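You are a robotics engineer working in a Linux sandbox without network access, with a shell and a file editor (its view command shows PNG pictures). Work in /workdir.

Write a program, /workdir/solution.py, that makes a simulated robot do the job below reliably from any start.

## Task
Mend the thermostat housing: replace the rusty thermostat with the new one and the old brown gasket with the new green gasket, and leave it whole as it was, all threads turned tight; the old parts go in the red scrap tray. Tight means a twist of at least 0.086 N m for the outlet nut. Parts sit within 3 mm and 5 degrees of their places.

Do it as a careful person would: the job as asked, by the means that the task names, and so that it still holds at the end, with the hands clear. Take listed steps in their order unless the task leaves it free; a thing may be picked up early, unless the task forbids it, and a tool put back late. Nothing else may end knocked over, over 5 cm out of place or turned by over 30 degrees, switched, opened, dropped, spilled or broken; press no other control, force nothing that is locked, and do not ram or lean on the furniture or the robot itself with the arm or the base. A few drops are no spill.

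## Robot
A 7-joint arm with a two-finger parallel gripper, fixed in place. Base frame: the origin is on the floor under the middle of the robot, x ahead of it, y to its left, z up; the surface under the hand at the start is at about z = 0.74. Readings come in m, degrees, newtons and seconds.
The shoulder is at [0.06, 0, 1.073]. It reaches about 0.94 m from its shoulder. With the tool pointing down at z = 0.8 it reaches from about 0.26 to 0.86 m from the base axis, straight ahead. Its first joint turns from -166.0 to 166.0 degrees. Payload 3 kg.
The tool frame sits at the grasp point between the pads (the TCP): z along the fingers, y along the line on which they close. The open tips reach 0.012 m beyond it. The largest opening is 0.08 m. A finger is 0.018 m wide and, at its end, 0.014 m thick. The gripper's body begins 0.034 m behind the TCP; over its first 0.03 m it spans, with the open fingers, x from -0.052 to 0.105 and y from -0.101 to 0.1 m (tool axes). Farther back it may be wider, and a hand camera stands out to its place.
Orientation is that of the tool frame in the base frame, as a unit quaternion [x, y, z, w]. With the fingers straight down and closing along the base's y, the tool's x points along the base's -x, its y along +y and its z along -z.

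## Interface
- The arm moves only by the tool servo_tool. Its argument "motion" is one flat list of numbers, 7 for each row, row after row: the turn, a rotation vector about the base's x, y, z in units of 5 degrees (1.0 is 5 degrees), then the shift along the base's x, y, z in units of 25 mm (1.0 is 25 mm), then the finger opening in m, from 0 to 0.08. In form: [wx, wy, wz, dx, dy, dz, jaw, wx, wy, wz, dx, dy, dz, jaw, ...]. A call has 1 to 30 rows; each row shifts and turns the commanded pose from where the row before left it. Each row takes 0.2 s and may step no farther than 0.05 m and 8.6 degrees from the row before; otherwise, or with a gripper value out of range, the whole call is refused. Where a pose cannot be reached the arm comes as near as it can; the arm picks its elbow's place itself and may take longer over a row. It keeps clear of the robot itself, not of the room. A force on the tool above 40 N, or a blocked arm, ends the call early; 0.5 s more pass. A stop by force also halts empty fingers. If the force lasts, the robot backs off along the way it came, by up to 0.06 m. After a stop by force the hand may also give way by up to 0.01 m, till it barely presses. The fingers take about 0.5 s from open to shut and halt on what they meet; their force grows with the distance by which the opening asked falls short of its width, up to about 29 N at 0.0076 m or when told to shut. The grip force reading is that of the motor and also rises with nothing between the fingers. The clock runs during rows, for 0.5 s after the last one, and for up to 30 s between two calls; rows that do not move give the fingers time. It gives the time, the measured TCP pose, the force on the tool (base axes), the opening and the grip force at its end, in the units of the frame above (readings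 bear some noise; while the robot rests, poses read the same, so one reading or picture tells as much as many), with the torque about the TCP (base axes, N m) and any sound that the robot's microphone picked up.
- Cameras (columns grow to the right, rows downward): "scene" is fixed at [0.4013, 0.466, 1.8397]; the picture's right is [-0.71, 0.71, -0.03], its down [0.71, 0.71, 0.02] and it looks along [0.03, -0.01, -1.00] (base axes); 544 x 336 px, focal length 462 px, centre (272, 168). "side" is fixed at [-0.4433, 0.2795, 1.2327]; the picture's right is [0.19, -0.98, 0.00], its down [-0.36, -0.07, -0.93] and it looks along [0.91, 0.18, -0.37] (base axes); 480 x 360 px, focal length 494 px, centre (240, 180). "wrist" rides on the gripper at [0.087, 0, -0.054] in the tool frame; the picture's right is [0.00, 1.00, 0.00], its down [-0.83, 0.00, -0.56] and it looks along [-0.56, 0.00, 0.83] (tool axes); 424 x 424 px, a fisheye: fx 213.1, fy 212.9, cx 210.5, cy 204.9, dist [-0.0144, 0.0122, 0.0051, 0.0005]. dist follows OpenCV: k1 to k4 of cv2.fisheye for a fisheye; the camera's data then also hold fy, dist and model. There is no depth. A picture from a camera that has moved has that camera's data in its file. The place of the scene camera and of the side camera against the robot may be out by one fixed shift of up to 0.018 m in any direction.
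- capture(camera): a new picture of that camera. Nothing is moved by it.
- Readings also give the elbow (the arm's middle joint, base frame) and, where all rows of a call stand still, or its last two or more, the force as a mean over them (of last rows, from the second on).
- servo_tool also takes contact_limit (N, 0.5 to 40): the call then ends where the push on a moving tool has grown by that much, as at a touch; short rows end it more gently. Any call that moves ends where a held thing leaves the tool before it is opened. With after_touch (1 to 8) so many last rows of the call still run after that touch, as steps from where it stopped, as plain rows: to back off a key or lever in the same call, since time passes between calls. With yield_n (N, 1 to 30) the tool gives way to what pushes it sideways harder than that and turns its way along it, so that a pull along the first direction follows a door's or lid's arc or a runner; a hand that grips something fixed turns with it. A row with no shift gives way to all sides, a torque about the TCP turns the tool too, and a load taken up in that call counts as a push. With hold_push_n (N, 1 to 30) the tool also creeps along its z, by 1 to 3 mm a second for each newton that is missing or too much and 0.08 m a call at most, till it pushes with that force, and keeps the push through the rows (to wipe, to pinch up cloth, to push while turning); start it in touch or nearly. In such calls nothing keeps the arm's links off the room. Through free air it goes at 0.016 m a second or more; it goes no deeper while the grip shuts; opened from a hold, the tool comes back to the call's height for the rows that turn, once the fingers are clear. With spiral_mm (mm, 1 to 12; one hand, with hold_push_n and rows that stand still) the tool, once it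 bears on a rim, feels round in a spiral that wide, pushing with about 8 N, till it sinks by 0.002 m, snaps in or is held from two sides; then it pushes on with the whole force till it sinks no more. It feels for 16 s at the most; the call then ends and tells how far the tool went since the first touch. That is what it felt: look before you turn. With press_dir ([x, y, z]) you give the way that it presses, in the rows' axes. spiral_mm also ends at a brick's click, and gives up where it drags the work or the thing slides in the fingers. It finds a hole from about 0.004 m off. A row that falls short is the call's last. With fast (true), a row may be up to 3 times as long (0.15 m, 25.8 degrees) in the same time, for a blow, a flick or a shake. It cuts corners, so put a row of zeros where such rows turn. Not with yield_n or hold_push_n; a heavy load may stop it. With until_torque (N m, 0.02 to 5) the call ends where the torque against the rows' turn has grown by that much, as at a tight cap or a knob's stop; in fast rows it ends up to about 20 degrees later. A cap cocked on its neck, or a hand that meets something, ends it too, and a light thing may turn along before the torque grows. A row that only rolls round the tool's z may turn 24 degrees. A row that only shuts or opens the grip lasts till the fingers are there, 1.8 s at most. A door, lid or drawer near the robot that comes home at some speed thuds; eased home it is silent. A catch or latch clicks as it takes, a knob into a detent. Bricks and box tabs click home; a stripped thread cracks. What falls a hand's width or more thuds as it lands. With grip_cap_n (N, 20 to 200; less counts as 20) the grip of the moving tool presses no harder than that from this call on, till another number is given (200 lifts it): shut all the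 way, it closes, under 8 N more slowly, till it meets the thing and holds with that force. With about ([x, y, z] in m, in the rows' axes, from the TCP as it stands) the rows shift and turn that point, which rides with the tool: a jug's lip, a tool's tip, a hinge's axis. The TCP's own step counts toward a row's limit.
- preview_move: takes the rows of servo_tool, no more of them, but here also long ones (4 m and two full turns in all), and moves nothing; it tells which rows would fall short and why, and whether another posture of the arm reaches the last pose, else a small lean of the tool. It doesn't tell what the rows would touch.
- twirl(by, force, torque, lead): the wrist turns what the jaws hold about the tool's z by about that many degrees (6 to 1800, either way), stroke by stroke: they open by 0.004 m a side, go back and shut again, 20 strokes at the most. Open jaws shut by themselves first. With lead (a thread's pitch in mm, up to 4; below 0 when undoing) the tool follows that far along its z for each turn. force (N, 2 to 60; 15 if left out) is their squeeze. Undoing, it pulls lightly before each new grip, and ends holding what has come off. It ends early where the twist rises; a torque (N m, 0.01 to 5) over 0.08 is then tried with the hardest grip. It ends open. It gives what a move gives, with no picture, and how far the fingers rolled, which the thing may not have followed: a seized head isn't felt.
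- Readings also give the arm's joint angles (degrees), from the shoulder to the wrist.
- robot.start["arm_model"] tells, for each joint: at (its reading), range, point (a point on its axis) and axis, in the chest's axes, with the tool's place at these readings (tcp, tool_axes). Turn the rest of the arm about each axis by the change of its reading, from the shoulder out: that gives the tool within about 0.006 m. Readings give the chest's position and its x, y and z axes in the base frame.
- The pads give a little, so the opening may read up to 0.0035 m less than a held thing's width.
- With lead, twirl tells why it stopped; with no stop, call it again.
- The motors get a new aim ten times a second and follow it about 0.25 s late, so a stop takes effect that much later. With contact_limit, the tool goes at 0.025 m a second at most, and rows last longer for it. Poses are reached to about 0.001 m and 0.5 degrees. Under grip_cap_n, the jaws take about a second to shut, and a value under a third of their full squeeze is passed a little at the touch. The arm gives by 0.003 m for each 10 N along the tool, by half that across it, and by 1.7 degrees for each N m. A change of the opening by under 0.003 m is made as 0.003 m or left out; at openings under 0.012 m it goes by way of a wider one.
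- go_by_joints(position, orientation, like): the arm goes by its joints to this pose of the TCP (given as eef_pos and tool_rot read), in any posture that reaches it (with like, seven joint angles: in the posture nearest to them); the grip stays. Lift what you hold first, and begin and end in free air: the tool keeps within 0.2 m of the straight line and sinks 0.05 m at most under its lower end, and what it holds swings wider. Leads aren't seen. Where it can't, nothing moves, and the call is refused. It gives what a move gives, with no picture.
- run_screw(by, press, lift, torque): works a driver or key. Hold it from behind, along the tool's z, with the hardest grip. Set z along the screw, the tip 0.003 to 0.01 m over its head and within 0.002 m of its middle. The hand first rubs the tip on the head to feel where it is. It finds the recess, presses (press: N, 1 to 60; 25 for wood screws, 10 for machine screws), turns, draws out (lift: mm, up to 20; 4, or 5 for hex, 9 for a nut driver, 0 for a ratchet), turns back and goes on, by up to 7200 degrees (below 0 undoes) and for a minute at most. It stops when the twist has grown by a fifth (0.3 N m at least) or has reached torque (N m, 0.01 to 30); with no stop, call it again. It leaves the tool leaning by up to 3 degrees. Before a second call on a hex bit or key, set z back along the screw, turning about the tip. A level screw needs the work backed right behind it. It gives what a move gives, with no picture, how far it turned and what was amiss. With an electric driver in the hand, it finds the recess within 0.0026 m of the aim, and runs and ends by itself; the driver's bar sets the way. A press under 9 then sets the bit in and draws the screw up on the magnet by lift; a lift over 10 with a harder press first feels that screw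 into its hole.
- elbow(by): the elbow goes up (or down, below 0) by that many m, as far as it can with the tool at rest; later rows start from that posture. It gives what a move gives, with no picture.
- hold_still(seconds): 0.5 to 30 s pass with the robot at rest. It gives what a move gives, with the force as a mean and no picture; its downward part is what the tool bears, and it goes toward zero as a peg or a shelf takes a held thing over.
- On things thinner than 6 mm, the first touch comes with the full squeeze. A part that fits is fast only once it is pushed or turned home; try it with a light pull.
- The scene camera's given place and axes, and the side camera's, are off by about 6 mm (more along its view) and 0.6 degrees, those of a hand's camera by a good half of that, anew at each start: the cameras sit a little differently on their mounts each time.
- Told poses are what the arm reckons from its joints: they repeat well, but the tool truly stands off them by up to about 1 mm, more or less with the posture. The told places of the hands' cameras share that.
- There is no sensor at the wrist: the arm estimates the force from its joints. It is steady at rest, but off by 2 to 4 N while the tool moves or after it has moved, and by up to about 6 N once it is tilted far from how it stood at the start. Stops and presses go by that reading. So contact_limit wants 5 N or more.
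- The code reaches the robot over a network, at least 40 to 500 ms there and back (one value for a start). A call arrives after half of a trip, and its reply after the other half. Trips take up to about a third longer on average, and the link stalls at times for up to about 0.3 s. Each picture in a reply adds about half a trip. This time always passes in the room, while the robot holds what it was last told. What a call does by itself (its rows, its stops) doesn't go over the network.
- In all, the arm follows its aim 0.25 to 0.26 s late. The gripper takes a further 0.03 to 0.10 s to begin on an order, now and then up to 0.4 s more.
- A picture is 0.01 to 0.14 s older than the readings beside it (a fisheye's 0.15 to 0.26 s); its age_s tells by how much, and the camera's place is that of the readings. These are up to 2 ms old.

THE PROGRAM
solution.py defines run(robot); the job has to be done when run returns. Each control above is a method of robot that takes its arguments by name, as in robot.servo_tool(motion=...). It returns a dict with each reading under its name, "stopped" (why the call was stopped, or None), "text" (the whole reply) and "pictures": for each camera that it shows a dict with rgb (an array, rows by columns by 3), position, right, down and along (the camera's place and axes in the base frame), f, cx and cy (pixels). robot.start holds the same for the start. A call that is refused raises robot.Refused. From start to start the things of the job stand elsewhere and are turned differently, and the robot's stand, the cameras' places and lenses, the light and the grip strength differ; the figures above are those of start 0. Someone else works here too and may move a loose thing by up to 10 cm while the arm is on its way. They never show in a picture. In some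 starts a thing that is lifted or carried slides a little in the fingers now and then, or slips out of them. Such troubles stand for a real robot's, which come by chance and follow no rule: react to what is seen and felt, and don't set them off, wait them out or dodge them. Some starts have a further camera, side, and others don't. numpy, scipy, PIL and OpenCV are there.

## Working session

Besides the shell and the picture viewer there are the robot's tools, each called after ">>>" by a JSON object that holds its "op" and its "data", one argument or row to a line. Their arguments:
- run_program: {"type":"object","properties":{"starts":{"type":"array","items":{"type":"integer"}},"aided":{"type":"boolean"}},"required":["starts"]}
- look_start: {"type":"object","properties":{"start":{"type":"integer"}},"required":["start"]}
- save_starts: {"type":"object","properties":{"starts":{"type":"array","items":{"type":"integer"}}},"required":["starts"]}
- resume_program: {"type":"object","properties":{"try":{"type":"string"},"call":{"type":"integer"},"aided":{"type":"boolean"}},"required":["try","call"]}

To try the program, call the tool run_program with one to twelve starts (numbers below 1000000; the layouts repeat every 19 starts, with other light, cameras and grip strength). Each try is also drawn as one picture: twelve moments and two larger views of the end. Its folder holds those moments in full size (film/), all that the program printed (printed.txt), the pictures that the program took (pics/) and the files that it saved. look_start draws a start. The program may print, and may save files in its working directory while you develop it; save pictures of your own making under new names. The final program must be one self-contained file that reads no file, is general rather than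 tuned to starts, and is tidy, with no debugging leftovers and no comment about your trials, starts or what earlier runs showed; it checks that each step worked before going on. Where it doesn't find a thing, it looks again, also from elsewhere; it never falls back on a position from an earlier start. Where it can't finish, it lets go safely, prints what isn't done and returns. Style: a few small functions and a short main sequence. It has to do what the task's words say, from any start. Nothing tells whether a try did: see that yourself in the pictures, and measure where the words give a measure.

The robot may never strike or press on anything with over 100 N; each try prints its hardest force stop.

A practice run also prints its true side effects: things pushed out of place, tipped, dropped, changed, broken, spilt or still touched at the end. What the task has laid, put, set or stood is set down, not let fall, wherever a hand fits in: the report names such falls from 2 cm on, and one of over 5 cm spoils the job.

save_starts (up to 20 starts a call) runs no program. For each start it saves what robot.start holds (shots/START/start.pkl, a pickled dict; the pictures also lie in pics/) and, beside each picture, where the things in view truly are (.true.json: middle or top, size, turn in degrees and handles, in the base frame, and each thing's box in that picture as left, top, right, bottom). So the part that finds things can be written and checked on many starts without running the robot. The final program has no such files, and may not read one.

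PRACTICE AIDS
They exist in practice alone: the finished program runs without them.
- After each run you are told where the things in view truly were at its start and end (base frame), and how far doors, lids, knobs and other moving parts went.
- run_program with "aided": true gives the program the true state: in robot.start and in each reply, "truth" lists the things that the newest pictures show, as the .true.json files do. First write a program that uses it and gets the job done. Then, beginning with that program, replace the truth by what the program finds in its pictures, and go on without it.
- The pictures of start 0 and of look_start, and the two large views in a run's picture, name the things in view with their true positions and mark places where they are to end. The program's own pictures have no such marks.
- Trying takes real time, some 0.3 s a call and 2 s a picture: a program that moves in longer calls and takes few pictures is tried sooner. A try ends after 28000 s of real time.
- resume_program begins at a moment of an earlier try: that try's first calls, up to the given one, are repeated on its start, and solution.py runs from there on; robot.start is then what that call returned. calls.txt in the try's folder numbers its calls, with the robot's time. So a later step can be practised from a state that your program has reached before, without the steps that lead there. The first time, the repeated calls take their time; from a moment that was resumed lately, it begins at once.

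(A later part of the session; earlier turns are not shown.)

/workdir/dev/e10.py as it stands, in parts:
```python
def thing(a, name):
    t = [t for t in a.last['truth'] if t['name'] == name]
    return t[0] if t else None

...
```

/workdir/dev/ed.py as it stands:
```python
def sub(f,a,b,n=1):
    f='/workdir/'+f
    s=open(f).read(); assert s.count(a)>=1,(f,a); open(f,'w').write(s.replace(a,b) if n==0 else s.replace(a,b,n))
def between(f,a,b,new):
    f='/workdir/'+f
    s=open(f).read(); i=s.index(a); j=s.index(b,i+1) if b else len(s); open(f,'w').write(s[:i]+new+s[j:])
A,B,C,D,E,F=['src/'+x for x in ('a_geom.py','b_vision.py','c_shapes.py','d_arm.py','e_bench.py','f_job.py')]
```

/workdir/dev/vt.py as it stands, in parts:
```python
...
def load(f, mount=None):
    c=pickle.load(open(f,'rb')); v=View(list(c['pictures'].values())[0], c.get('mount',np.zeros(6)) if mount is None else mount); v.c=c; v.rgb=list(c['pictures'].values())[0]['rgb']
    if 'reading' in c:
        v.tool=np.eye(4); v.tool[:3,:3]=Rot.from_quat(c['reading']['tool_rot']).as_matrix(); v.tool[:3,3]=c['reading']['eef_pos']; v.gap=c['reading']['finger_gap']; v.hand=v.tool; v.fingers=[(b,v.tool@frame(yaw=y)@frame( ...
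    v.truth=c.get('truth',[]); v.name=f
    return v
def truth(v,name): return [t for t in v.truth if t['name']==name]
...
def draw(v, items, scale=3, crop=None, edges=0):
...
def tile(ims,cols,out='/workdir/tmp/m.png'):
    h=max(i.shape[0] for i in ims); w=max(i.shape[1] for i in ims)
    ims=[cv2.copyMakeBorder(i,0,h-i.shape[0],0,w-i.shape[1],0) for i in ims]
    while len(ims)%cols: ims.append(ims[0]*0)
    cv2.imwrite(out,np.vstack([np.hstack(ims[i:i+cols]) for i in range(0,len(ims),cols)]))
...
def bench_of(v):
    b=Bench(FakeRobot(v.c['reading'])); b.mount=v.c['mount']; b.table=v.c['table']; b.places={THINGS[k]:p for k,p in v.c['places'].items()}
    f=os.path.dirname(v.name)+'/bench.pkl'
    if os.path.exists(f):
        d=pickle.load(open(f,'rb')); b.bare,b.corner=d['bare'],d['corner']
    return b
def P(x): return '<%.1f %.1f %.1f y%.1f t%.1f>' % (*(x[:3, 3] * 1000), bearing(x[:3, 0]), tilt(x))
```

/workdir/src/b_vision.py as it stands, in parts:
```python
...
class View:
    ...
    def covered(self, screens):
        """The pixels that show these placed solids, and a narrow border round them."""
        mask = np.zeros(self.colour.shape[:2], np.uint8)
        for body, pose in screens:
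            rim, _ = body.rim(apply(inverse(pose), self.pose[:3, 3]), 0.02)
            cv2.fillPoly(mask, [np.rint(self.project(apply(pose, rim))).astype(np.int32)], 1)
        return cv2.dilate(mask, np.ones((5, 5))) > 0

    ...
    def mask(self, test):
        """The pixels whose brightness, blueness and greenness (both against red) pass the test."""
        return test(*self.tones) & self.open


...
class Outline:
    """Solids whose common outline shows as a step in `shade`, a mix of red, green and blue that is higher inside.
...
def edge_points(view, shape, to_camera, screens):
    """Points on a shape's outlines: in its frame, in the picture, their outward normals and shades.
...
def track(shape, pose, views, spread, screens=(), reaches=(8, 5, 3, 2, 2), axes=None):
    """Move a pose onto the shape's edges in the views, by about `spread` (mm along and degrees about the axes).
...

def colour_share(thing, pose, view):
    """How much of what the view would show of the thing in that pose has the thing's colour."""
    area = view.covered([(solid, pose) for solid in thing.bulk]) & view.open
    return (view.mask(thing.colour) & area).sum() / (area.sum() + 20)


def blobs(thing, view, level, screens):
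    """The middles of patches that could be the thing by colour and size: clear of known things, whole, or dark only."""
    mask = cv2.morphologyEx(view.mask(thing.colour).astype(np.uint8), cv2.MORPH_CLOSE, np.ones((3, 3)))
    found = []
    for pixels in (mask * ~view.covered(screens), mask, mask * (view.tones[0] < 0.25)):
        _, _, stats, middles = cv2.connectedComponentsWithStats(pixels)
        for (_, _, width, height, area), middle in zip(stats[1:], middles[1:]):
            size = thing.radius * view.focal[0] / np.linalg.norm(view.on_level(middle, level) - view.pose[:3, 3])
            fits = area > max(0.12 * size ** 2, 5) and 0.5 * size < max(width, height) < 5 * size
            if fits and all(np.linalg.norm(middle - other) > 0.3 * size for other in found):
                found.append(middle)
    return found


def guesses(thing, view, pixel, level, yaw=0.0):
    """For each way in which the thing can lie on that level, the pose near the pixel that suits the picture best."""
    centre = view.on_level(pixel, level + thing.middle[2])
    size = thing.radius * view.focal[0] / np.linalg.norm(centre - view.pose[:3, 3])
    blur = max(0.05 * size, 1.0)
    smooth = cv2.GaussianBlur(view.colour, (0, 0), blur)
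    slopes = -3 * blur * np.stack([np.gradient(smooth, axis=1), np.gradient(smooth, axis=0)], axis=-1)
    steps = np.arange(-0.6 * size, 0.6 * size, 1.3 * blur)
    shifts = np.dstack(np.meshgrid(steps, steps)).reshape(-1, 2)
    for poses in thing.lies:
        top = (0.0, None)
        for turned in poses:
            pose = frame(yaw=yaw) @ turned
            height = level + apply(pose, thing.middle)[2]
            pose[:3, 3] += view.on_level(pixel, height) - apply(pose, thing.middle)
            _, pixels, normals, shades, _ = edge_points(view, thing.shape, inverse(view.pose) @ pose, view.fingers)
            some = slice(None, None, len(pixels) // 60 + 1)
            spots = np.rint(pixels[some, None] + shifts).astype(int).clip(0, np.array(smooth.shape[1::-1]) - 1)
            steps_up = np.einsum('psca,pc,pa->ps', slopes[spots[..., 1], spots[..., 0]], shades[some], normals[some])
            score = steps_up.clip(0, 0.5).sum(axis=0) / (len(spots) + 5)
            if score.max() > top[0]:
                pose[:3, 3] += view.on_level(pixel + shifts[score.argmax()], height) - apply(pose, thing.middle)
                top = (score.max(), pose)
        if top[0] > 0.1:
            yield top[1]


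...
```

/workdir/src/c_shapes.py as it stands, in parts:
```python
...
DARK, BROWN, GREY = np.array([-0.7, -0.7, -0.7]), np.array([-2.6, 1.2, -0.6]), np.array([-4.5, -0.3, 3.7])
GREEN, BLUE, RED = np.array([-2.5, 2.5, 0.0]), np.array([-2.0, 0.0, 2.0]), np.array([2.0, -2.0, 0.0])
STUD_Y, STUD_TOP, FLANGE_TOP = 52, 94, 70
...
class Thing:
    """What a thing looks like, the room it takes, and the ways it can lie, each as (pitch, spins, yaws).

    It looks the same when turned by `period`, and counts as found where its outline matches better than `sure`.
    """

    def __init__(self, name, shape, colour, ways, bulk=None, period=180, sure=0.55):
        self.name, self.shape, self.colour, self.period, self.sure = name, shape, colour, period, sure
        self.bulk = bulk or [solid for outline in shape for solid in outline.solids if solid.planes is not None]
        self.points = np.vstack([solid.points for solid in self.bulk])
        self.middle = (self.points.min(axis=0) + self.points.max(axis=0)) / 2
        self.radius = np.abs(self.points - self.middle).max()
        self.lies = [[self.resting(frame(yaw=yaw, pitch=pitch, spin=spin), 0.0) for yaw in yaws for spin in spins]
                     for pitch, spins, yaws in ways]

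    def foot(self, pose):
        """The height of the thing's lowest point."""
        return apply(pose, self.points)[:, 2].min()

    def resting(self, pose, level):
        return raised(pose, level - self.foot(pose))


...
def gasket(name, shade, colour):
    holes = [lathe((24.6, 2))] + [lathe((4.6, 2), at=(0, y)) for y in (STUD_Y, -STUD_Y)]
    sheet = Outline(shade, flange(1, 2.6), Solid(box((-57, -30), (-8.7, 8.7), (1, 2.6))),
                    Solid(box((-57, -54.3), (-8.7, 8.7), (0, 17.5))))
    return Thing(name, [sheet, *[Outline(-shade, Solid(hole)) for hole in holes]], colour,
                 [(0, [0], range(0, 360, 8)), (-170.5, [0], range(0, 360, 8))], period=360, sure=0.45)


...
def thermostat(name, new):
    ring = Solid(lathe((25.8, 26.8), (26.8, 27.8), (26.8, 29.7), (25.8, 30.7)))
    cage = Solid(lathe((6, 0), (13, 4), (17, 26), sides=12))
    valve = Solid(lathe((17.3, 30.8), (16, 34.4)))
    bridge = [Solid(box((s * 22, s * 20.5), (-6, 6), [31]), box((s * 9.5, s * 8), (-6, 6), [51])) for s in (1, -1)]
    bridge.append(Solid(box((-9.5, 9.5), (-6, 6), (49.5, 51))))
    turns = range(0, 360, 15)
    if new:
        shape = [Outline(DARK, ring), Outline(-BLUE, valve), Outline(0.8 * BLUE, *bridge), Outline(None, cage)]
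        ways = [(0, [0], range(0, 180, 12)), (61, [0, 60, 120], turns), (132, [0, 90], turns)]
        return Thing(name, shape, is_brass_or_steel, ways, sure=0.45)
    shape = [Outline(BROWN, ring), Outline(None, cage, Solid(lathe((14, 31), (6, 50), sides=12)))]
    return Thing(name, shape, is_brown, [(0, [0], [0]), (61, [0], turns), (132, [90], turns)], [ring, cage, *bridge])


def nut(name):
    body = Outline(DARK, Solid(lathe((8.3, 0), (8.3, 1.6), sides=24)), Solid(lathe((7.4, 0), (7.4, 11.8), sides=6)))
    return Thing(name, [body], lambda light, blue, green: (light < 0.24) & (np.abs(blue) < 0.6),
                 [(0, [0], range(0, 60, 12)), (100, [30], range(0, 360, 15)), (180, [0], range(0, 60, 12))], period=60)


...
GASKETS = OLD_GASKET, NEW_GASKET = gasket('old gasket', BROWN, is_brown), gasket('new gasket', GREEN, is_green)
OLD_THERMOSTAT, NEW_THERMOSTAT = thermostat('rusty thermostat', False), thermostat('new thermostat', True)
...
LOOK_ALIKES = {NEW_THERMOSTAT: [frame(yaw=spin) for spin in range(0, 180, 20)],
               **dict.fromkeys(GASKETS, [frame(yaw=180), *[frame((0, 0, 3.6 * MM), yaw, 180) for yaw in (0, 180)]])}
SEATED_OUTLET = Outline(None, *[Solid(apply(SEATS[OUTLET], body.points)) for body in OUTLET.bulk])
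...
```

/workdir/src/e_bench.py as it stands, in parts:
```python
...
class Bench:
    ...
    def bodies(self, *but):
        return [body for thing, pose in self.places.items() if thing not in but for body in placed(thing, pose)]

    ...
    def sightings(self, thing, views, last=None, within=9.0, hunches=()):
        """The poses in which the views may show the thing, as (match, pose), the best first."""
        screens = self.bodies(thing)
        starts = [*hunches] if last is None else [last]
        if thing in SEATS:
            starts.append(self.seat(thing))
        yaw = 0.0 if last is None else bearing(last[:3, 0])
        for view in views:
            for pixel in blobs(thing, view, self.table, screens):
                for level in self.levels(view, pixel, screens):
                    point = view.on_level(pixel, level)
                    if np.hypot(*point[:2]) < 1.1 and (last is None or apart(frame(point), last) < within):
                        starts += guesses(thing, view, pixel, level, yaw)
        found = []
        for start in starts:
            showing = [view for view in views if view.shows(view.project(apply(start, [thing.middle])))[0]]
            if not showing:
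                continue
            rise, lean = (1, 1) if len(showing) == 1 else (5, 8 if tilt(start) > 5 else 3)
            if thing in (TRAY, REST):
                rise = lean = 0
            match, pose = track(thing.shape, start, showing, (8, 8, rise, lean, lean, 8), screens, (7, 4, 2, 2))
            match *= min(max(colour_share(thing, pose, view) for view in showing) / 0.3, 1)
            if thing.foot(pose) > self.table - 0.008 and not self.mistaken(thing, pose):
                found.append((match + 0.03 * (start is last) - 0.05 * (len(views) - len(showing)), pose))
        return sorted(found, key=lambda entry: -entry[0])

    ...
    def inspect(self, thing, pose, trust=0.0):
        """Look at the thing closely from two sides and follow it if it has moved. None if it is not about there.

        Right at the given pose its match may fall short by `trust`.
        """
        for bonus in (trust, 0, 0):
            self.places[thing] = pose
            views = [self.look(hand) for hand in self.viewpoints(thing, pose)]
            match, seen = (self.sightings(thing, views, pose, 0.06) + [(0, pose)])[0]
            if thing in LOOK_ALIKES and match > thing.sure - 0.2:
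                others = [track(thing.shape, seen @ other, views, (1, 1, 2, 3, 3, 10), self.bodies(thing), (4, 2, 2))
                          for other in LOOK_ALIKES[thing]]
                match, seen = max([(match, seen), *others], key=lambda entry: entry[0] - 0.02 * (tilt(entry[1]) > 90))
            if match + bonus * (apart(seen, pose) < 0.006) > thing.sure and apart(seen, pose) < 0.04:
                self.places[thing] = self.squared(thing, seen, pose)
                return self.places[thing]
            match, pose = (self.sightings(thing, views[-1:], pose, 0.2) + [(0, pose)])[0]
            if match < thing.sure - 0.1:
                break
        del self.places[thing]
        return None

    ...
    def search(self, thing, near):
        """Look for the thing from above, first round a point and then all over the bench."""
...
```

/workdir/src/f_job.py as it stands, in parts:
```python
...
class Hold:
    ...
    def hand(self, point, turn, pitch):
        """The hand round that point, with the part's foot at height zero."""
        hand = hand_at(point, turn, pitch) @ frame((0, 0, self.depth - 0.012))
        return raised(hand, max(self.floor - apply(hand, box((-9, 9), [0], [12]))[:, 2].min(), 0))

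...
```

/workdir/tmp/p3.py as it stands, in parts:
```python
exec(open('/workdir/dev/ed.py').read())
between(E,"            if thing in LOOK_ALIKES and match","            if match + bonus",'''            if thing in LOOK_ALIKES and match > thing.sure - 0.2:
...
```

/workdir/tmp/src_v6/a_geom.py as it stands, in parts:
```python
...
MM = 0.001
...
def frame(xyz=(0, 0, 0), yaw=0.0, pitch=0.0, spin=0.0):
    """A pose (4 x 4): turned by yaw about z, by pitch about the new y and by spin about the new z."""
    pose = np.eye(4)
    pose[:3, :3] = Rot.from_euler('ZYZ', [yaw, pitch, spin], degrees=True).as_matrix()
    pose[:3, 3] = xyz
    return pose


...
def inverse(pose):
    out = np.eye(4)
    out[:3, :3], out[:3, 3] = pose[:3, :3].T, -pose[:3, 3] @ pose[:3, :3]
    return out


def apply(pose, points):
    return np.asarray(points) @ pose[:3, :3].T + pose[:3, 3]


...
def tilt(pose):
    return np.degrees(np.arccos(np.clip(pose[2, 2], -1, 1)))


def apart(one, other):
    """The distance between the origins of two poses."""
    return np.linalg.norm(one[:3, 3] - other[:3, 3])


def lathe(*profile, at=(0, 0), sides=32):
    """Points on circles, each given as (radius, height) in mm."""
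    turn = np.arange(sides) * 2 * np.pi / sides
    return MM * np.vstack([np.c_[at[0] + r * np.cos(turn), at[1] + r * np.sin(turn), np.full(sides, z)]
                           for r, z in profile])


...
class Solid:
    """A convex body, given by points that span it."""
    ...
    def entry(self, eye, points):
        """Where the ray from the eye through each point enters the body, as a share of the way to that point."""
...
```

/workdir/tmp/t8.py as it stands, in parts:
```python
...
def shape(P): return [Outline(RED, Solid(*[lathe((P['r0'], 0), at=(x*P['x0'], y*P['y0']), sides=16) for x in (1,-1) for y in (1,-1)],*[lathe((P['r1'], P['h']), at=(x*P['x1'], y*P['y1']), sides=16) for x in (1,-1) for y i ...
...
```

View /workdir/tmp/m.png

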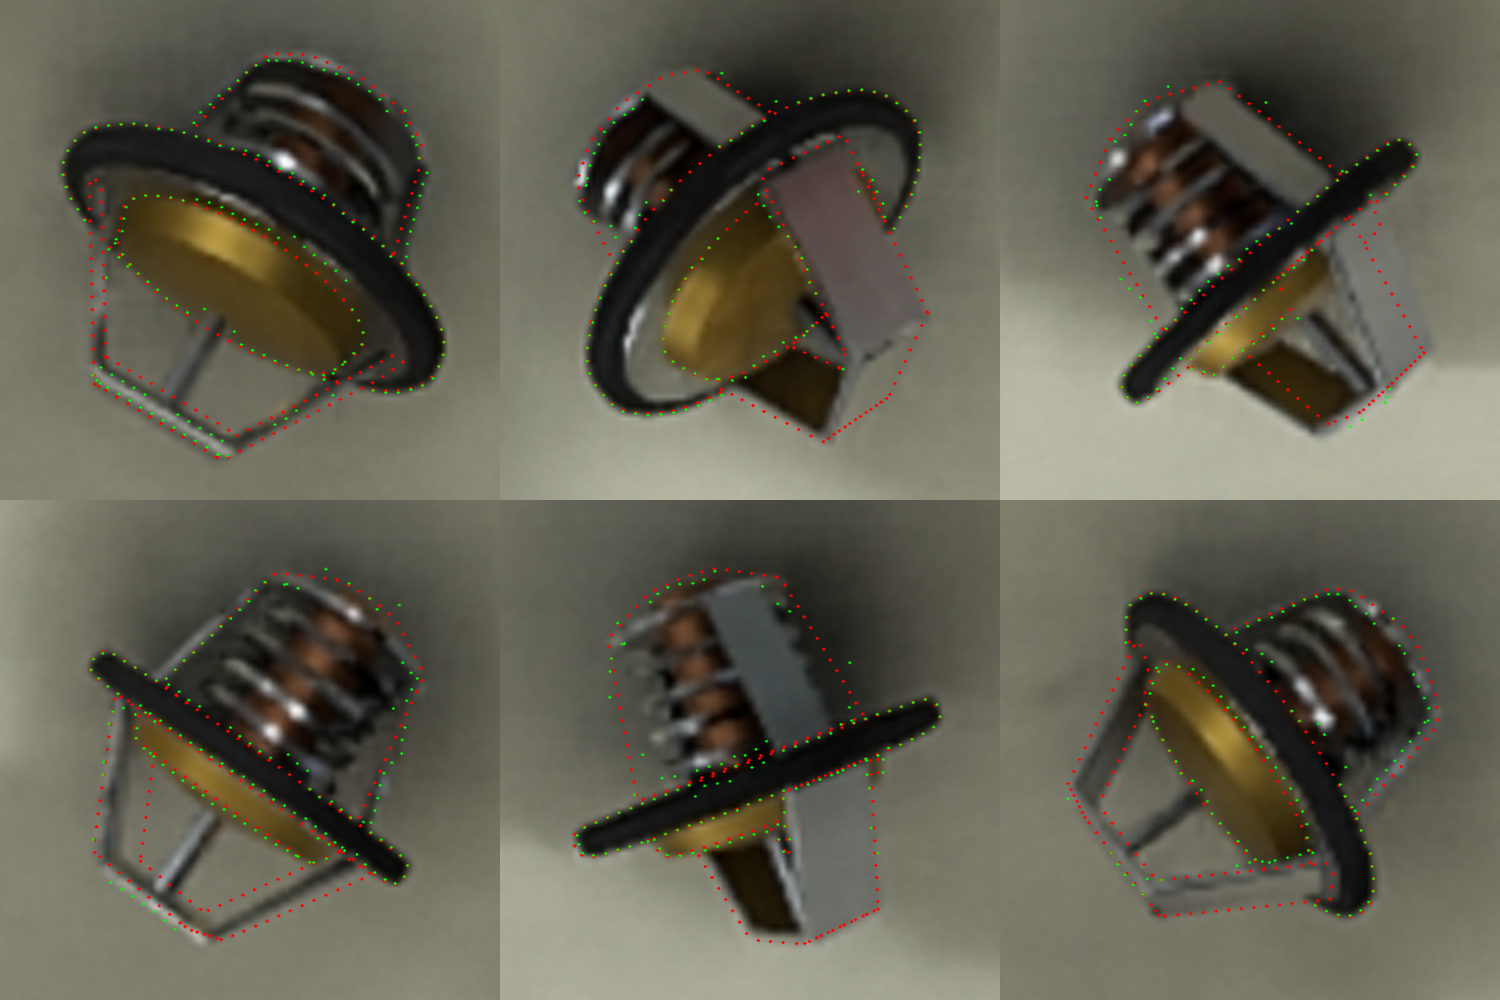

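```bash
cd /workdir && cat > tmp/q6.py <<'E'
import re,sys
from multiprocessing import Pool
exec(open('/workdir/dev/vt.py').read())
t=NEW_THERMOSTAT
CORE=[t.shape[0],t.shape[1],Outline(None,*t.shape[2].solids),t.shape[3]]
def cases():
    for r in sorted(glob.glob('runs/016_*')+glob.glob('runs/02[49]_*')+glob.glob('runs/033_*')):
        for l in open(r+'/log.txt'):
            m=re.search(r'sightings +new_thermostat \[v(\d+) v(\d+)\] <[^>]*> 0.06',l)
            if m: yield r,int(m[1]),int(m[2])
def job(c):
    r,a,b=c
    vs=[load(f'{r}/v{i}.pkl') for i in (a,b)]; be=bench_of(vs[1]); tr=truth(vs[1],'new thermostat'); t0=truth(vs[0],'new thermostat')
    if not vs[1].truth or (tr and t0 and tr[0]['centre']!=t0[0]['centre']): return []
    out=[]; scr=be.bodies(t)
    for m,p in be.sightings(t,vs,be.places[t],0.08)[:6]:
        if any(apart(p,o[-1])<0.003 for o in out): continue
        core=track(CORE,p,vs,(1,1,1,1,1,0.01),scr,(2,2))[0]
        ring=(apply(p,(0,0,0.0255)))
        ok=bool(tr) and np.linalg.norm(ring-tr[0]['centre'])<0.012 and abs(tilt(p)-tr[0]['tilt'])<15
        near=bool(tr) and np.linalg.norm(ring-tr[0]['centre'])<0.03
        out.append((r[5:],a,ok,near,m,core,tilt(p),p))
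    return out
C=list(cases()); print(len(C),flush=True)
with Pool(2) as pool: R=[x for y in pool.map(job,C,1) for x in y]
pickle.dump(R,open('tmp/q6.pkl','wb'))
for name,sel in (('true upright',lambda x:x[2] and x[6]<25),('true lying',lambda x:x[2] and x[6]>=25),('wrong pose',lambda x:not x[2] and x[3]),('phantom',lambda x:not x[3])):
    M=np.array([x[4:6] for x in R if sel(x)]); print(name,len(M),'min',M.min(0),'p10',np.percentile(M,10,axis=0),'med',np.median(M,axis=0),'p90',np.percentile(M,90,axis=0),'max',M.max(0))
    print('   ',[(x[0],x[1],round(x[4],2),round(x[5],2),int(x[6])) for x in sorted((x for x in R if sel(x)),key=lambda x:x[5]*(1 if 'true' in name else -1))[:5]])
E
OMP_NUM_THREADS=1 timeout 570 python tmp/q6.py | sed 's/np.float64//g'
```

```text
104
true upright 60 min [0.54 0.68] p10 [0.6  0.71] med [0.68 0.83] p90 [0.8  0.95] max [0.82 0.96]
    [('024_start25', 67, (0.54), (0.68), 2), ('033_start37', 49, (0.58), (0.69), 0), ('016_start6', 49, (0.63), (0.69), 1), ('016_start13', 49, (0.63), (0.69), 1), ('033_start43', 49, (0.62), (0.7), 0)]
true lying 30 min [0.27 0.3 ] p10 [0.45 0.75] med [0.65 0.88] p90 [0.88 0.94] max [0.99 0.96]
    [('024_start24', 80, (0.27), (0.3), 135), ('033_start38', 49, (0.34), (0.58), 60), ('033_start38', 55, (0.43), (0.73), 60), ('033_start38', 47, (0.45), (0.75), 60), ('016_start19', 49, (0.51), (0.78), 60)]
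wrong pose 127 min [0.14 0.11] p10 [0.2  0.25] med [0.33 0.39] p90 [0.5  0.61] max [0.9  0.92]
    [('029_start24', 29, (0.67), (0.92), 121), ('033_start35', 73, (0.82), (0.92), 120), ('029_start24', 15, (0.76), (0.92), 119), ('029_start24', 19, (0.79), (0.91), 119), ('029_start24', 17, (0.78), (0.91), 119)]
phantom 172 min [0.11 0.09] p10 [0.19 0.19] med [0.24 0.27] p90 [0.32 0.39] max [0.48 0.52]
    [('024_start24', 80, (0.38), (0.52), 4), ('024_start24', 82, (0.35), (0.51), 0), ('029_start24', 7, (0.35), (0.51), 1), ('029_start24', 5, (0.32), (0.51), 2), ('024_start24', 84, (0.36), (0.5), 2)]
```

```bash
cd /workdir && python - <<'E'
exec(open('dev/ed.py').read())
sub(C,'''    It looks the same when turned by `period`, and counts as found where its outline matches better than `sure`.
    """

    def __init__(self, name, shape, colour, ways, bulk=None, period=180, sure=0.55):
        self.name, self.shape, self.colour, self.period, self.sure = name, shape, colour, period, sure
''','''    It looks the same when turned by `period`. It counts as found where its `marks`, the clearest of its outlines,
    match better than `sure`. Its colour does not show in its `holes`.
    """

    def __init__(self, name, shape, colour, ways, bulk=None, period=180, sure=0.55, marks=None, holes=()):
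        self.name, self.shape, self.colour, self.period, self.sure = name, shape, colour, period, sure
        self.marks, self.holes = marks or shape, holes
''')
sub(C,'''    holes = [lathe((24.6, 2))] + [lathe((4.6, 2), at=(0, y)) for y in (STUD_Y, -STUD_Y)]
''','''    holes = [Solid(lathe((24.6, 2)))] + [Solid(lathe((4.6, 2), at=(0, y))) for y in (STUD_Y, -STUD_Y)]
''')
sub(C,'''[Outline(-shade, Solid(hole)) for hole in holes]], colour,
                 [(0, [0], range(0, 360, 8)), (-170.5, [0], range(0, 360, 8))], period=360, sure=0.45)''','''[Outline(-shade, hole) for hole in holes]], colour,
                 [(0, [0], range(0, 360, 8)), (-170.5, [0], range(0, 360, 8))], period=360, sure=0.45, holes=holes)''')
between(C,'''    turns = range(0, 360, 15)
    if new:''','def nut(name)','''    ways = [(0, [0], [0]), (61, [0], range(0, 360, 15)), (125, [90], range(0, 360, 15))]
    if new:
        marks = [Outline(DARK, ring), Outline(-BLUE, valve), Outline(None, cage)]
        return Thing(name, [*marks, Outline(0.8 * BLUE, *bridge)], is_brass_or_steel, ways, sure=0.6, marks=marks)
    shape = [Outline(BROWN, ring), Outline(None, cage, Solid(lathe((14, 31), (6, 50), sides=12)))]
    return Thing(name, shape, is_brown, ways, [ring, cage, *bridge])


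''')
sub(C,'''               **dict.fromkeys(GASKETS, [frame(yaw=180), *[frame((0, 0, 3.6 * MM), yaw, 180) for yaw in (0, 180)]])}''','''               **dict.fromkeys(GASKETS, [frame((0, 0, flip * 3.6 * MM), yaw, flip * 180)
                                         for flip in (0, 1) for yaw in (0, 180)])}''')
sub(B,'''    area = view.covered([(solid, pose) for solid in thing.bulk]) & view.open
''','''    whole, holes = [view.covered([(solid, pose) for solid in solids]) for solids in (thing.bulk, thing.holes)]
    area = whole & ~holes & view.open
''')
sub(B,'edge_points(view, thing.shape, inverse(view.pose) @ pose, view.fingers)','edge_points(view, thing.marks, inverse(view.pose) @ pose, view.fingers)')
sub(E,'match, pose = track(thing.shape, start, showing,','match, pose = track(thing.marks, start, showing,')
sub(E,'''                match, seen = max([(match, seen), *others], key=lambda entry: entry[0] - 0.02 * (tilt(entry[1]) > 90))
''','''                better, seen = max(others, key=lambda entry: entry[0] - 0.02 * (tilt(entry[1]) > 90))
                match = max(match, better * self.coloured(thing, seen, views))
''')
sub(E,'''            match *= min(max(colour_share(thing, pose, view) for view in showing) / 0.3, 1)
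''','''            match *= coloured(thing, pose, showing)
''')
sub(E,'self.coloured(','coloured(')
between(B,'def colour_share(','def blobs(','''def coloured(thing, pose, views):
    """From 0 to 1: whether the thing's colour shows in some view where the thing would be in that pose."""
    shares = []
    for view in views:
        whole, holes = [view.covered([(solid, pose) for solid in solids]) for solids in (thing.bulk, thing.holes)]
        area = whole & ~holes & view.open
        shares.append((view.mask(thing.colour) & area).sum() / (area.sum() + 20))
    return min(max(shares) / 0.3, 1)


''')
sub(E,'''            match, pose = (self.sightings(thing, views[-1:], pose, 0.2) + [(0, pose)])[0]
            if match < thing.sure - 0.1:
                break
''','''            if match > thing.sure:
                pose = seen
                continue
            match, pose = (self.sightings(thing, views[-1:], pose, 0.2) + [(0, pose)])[0]
            if match < thing.sure - 0.1:
                break
''')
E
python - <<'E'
exec(open('/workdir/dev/vt.py').read())
R=pickle.load(open('tmp/q6.pkl','rb'))
for x in sorted((x for x in R if not x[3]),key=lambda x:-x[5])[:12]: print(x[0],x[1],'%.2f %.2f'%x[4:6],P(x[7]))
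for x in R:
    if x[3] and not x[2] and x[5]>0.55: print('near',x[0],x[1],'%.2f %.2f'%x[4:6],P(x[7]))
E
```

```text
024_start24 80 0.38 0.52 <414.6 550.6 780.9 y137.5 t4.2>
024_start24 82 0.35 0.51 <410.9 550.4 780.5 y135.4 t0.8>
029_start24 7 0.35 0.51 <413.1 549.5 782.1 y134.4 t1.9>
029_start24 5 0.32 0.51 <413.8 549.5 782.5 y134.6 t2.1>
024_start24 84 0.36 0.50 <410.5 550.1 780.5 y126.5 t2.1>
024_start24 86 0.36 0.50 <410.4 550.3 780.6 y128.7 t2.4>
024_start24 73 0.35 0.50 <410.5 550.5 780.5 y132.3 t3.1>
024_start24 71 0.32 0.46 <410.0 550.2 780.6 y135.3 t2.6>
033_start38 67 0.48 0.45 <566.9 313.9 777.5 y-174.3 t137.6>
033_start38 61 0.45 0.44 <567.2 311.3 776.6 y108.1 t136.0>
033_start38 65 0.48 0.44 <566.7 314.5 777.3 y-174.8 t137.0>
024_start25 67 0.25 0.44 <421.0 571.4 750.0 y48.6 t58.2>
near 016_start19 53 0.61 0.71 <298.3 353.0 778.6 y-2.9 t124.4>
near 029_start24 3 0.41 0.62 <602.5 607.1 743.0 y-52.2 t50.2>
near 029_start24 15 0.76 0.92 <609.9 187.7 778.3 y-62.5 t119.9>
near 029_start24 17 0.78 0.91 <610.1 187.6 778.5 y-68.2 t119.9>
near 029_start24 19 0.79 0.91 <609.4 187.5 778.5 y-65.3 t119.8>
near 029_start24 29 0.67 0.92 <609.6 190.9 778.7 y-67.6 t121.4>
near 033_start35 45 0.90 0.91 <615.6 437.9 778.0 y132.6 t119.9>
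near 033_start35 47 0.68 0.73 <616.3 435.4 778.1 y118.1 t123.2>
near 033_start35 57 0.67 0.86 <730.2 268.7 778.6 y-59.4 t122.3>
near 033_start35 57 0.60 0.65 <730.7 271.7 779.2 y-47.8 t126.3>
near 033_start35 61 0.59 0.67 <726.4 268.5 779.2 y-70.1 t125.5>
near 033_start35 65 0.44 0.61 <712.2 307.0 739.5 y70.4 t44.4>
near 033_start35 73 0.82 0.92 <738.7 272.9 778.2 y-52.5 t120.4>
near 033_start35 75 0.61 0.69 <737.3 275.0 778.4 y-68.3 t124.5>
```

```bash
cd /workdir && sed -i 's/(125, \[90\], range/(122, [90], range/' src/c_shapes.py && n=$(grep "> fit " runs/033_start35/log.txt | head -1 | awk '{print $1}'); awk -v a=$n '$1>=a' runs/033_start35/log.txt | grep -E "plan_pick|= inspect|!|stop|in_hand|= lower" | sed -e 's/  */ /g' | cut -c1-170 | head -48; for r in runs/033_*; do echo $r $(grep -c "slipped\|left the tool" $r/log.txt) $(grep -E "^ *[0-9]+ +[0-9.]+ +! (scrap|fit|take_off)" $r/log.txt | sed -e 's/.*Mishap//' -e 's/.*Stuck//' | cut -c1-42 | sort | uniq -c | tr '\n' ';' | sed 's/  */ /g'); done
```

```text
 411 694.1 = inspect -> <287.6 676.4 742.8 y61.3 t0.0> (0.7s)
 424 721.2 = inspect -> <615.7 437.4 778.1 y82.4 t120.0> (9.5s)
 424 721.2 = plan_pick new_thermostat -> None (0.6s)
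 424 721.2 = plan_pick new_thermostat -> [1.727 <631.1 414.8 769.1 y-55.7 t157.0> 0.1577] (0.2s)
 438 740.2 in_hand match 0.28 wide 0.29 shift [0. 0. 0.] turn [0. 0. 0.]
 442 748.3 in_hand match 0.28 wide 0.28 shift [0. 0. 0.] turn [0. 0. 0.]
 448 757.4 = lower -> -0.002769 (2.3s)
 463 778.9 = inspect -> <740.1 287.6 780.8 y-131.7 t135.9> (5.2s)
 463 778.9 = plan_pick new_thermostat -> None (0.4s)
 463 778.9 = plan_pick new_thermostat -> [1.906 <723.2 302.5 765.5 y138.8 t157.0> 0.1651] (0.2s)
 477 799.3 in_hand match 0.46 wide 0.47 shift [-0.2 -0.6 0.1] turn [-0. 1.1 0.2]
 481 810.3 in_hand match 0.46 wide 0.48 shift [-0.1 -0. 0.4] turn [-0.2 0.6 0. ]
 487 819.6 stop: stopped in row 7: the force on the tool changed by as much as was aske [0.7194, 0.2946, 0.7676] F [-0.8, 1.2, 0.4] gap 0.0531
 487 819.6 = lower -> 0.0003855 (2.2s)
 508 863.1 = inspect -> <728.3 267.1 778.6 y168.9 t121.8> (16.0s)
 508 863.1 = plan_pick new_thermostat -> None (0.8s)
 508 863.1 = plan_pick new_thermostat -> [1.771 <717.7 292.0 768.8 y113.0 t157.0> 0.1702] (0.2s)
 522 882.4 in_hand match 0.27 wide 0.31 shift [0. 0. 0.] turn [0. 0. 0.]
 526 893.9 in_hand match 0.28 wide 0.28 shift [0. 0. 0.] turn [0. 0. 0.]
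 532 902.9 = lower -> -0.002039 (2.0s)
 553 942.9 = inspect -> <726.1 268.7 780.6 y-151.9 t135.5> (13.8s)
 553 942.9 = plan_pick new_thermostat -> None (0.4s)
 553 942.9 = plan_pick new_thermostat -> [1.914 <718.6 290.1 765.5 y109.3 t157.0> 0.1709] (0.2s)
 566 961.0 in_hand match 0.50 shift [-0.2 0.5 -0.1] turn [-0. 1.2 -0.1]
 570 970.6 in_hand match 0.46 wide 0.46 shift [ 0.1 -0.4 0.3] turn [0.1 0.2 0. ]
 576 979.9 stop: stopped in row 7: the force on the tool changed by as much as was aske [0.7193, 0.2953, 0.7675] F [-1.5, 0.9, 0.4] gap 0.0531
 576 979.9 = lower -> 0.0007509 (2.2s)
 591 1001.9 = inspect -> <710.4 313.7 749.4 y30.5 t59.8> (5.6s)
 591 1001.9 = plan_pick new_thermostat -> None (0.4s)
 591 1001.9 = plan_pick new_thermostat -> [0.337 <726.8 290.1 768.7 y124.8 t142.0> 0.1977] (0.6s)
 605 1023.3 in_hand match 0.33 wide 0.33 shift [-0.2 -0.6 0. ] turn [-0.1 0.5 0.2]
 609 1034.4 in_hand match 0.39 wide 0.40 shift [-0.4 0.4 0.4] turn [-0.1 -0.3 -0. ]
 615 1045.4 = lower -> -0.002717 (2.1s)
 624 1055.5 = inspect -> <551.1 353.8 745.0 y-159.0 t0.0> (4.9s)
 624 1055.5 = plan_pick new_thermostat -> [0.02825 <551.1 353.8 795.0 y-159.0 t180.0> 0.00895] (0.1s)
 638 1073.3 in_hand match 0.67 shift [-0.4 -0.8 -0.2] turn [-0.1 0. 0.5]
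 642 1081.2 in_hand match 0.70 shift [-0.9 0.1 -0.1] turn [-0.2 -1.2 -0.3]
 648 1092.1 = lower -> -0.0003762 (0.7s)
 657 1102.6 = inspect -> <446.9 515.5 779.7 y-43.2 t0.0> (3.5s)
 664 1117.2 = inspect -> <564.7 200.5 739.5 y34.8 t0.0> (1.5s)
 664 1117.2 = plan_pick new_gasket -> [0.07014 <519.9 167.5 757.9 y-55.2 t165.0> 0.04495] (0.0s)
 677 1136.0 in_hand match 0.87 shift [-0.1 0.1 0. ] turn [ 0.2 -0.2 -0.3]
 681 1144.1 in_hand match 0.89 shift [-0.5 0.2 0.8] turn [ 0.2 -0. 0. ]
 687 1152.5 stop: stopped in row 9: the force on the tool changed by as much as was aske [0.4087, 0.4756, 0.8282] F [-1.3, -0.3, 3.2] gap 0.0023
 687 1152.5 = lower -> -0.0008947 (0.6s)
 696 1168.7 = inspect -> <446.5 516.0 810.0 y45.0 t0.0> (2.5s)
 703 1179.6 = inspect -> <304.6 401.7 739.5 y89.8 t0.0> (1.5s)
 703 1179.6 = plan_pick water_outlet -> [0.03806 <304.7 403.3 796.3 y-90.2 t165.0> 0.03021] (0.0s)
runs/033_start34 6 2 the part slipped out of the fingers;
runs/033_start35 0
runs/033_start36 0
runs/033_start37 0
runs/033_start38 4 1 the new thermostat lies where the hand ca; 1 the part slipped out of the fingers;
runs/033_start39 4 1 the part slipped out of the fingers;
runs/033_start40 3 1 stopped in row 5: the held thing left the; 11 the fingers met something on their way to;
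runs/033_start41 0
runs/033_start42 0
runs/033_start43 0
runs/033_start44 0
runs/033_start45 0 7 the fingers missed the old gasket; 1 the old gasket was not found;
```

```bash
cd /workdir && cat > tmp/q7.py <<'E'
exec(open('/workdir/dev/vt.py').read())
ims=[]
for i in range(45,84):
    v=load(f'runs/033_start35/v{i}.pkl'); L=v.c['load']
    if L and L[0]=='new thermostat':
        p=v.hand@L[1]; print(i,'hand',P(v.hand),'believed',P(p),'true',[(t['centre'],t['tilt']) for t in truth(v,'new thermostat')],v.gap)
        if len(ims)<6: ims.append(draw(v,[(NEW_THERMOSTAT.shape,p)],3,170))
tile(ims,3)
E
python tmp/q7.py
```

```text
49 hand <631.3 415.2 769.1 y-55.9 t157.1> believed <615.7 437.4 778.1 y82.4 t120.0> true [([0.631, 0.416, 0.763], 61)] 0.0528
50 hand <718.4 297.6 797.6 y-60.2 t130.0> believed <709.7 311.8 774.3 y-26.8 t47.2> true [([0.722, 0.292, 0.796], 134)] 0.0528
55 hand <723.2 302.0 765.5 y139.2 t157.2> believed <740.1 287.6 780.8 y-131.7 t135.9> true [([0.726, 0.3, 0.762], 135)] 0.0531
56 hand <718.7 295.5 795.6 y-60.3 t129.9> believed <708.5 314.2 778.7 y29.7 t61.9> true [([0.72, 0.294, 0.791], 62)] 0.0531
63 hand <717.7 291.8 768.9 y112.8 t156.9> believed <728.4 267.1 778.6 y168.9 t121.8> true [([0.718, 0.292, 0.763], 61)] 0.0528
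64 hand <718.4 297.7 797.5 y-60.0 t130.3> believed <709.6 312.4 774.7 y70.3 t48.9> true [([0.721, 0.293, 0.796], 134)] 0.0528
71 hand <719.0 290.0 765.2 y109.6 t157.1> believed <726.1 268.7 780.6 y-151.9 t135.5> true [([0.72, 0.287, 0.762], 135)] 0.0531
72 hand <718.8 295.0 794.9 y-59.7 t130.1> believed <707.9 313.6 777.9 y24.3 t61.5> true [([0.72, 0.294, 0.791], 62)] 0.0531
77 hand <726.4 290.1 768.3 y124.5 t142.0> believed <710.4 313.7 749.4 y30.5 t59.8> true [([0.723, 0.295, 0.763], 61)] 0.0528
78 hand <551.2 352.5 832.9 y-60.3 t165.3> believed <552.4 350.8 798.8 y-158.5 t7.6> true [([0.55, 0.354, 0.825], 8)] 0.0528
81 hand <551.3 353.5 794.7 y-159.0 t179.5> believed <551.0 353.9 745.0 y-159.0 t0.0> true [([0.551, 0.354, 0.772], 0)] 0.0116
82 hand <445.5 515.0 884.8 y-44.7 t179.3> believed <445.7 515.5 835.2 y-45.1 t0.2> true [([0.445, 0.516, 0.862], 0)] 0.0116
```

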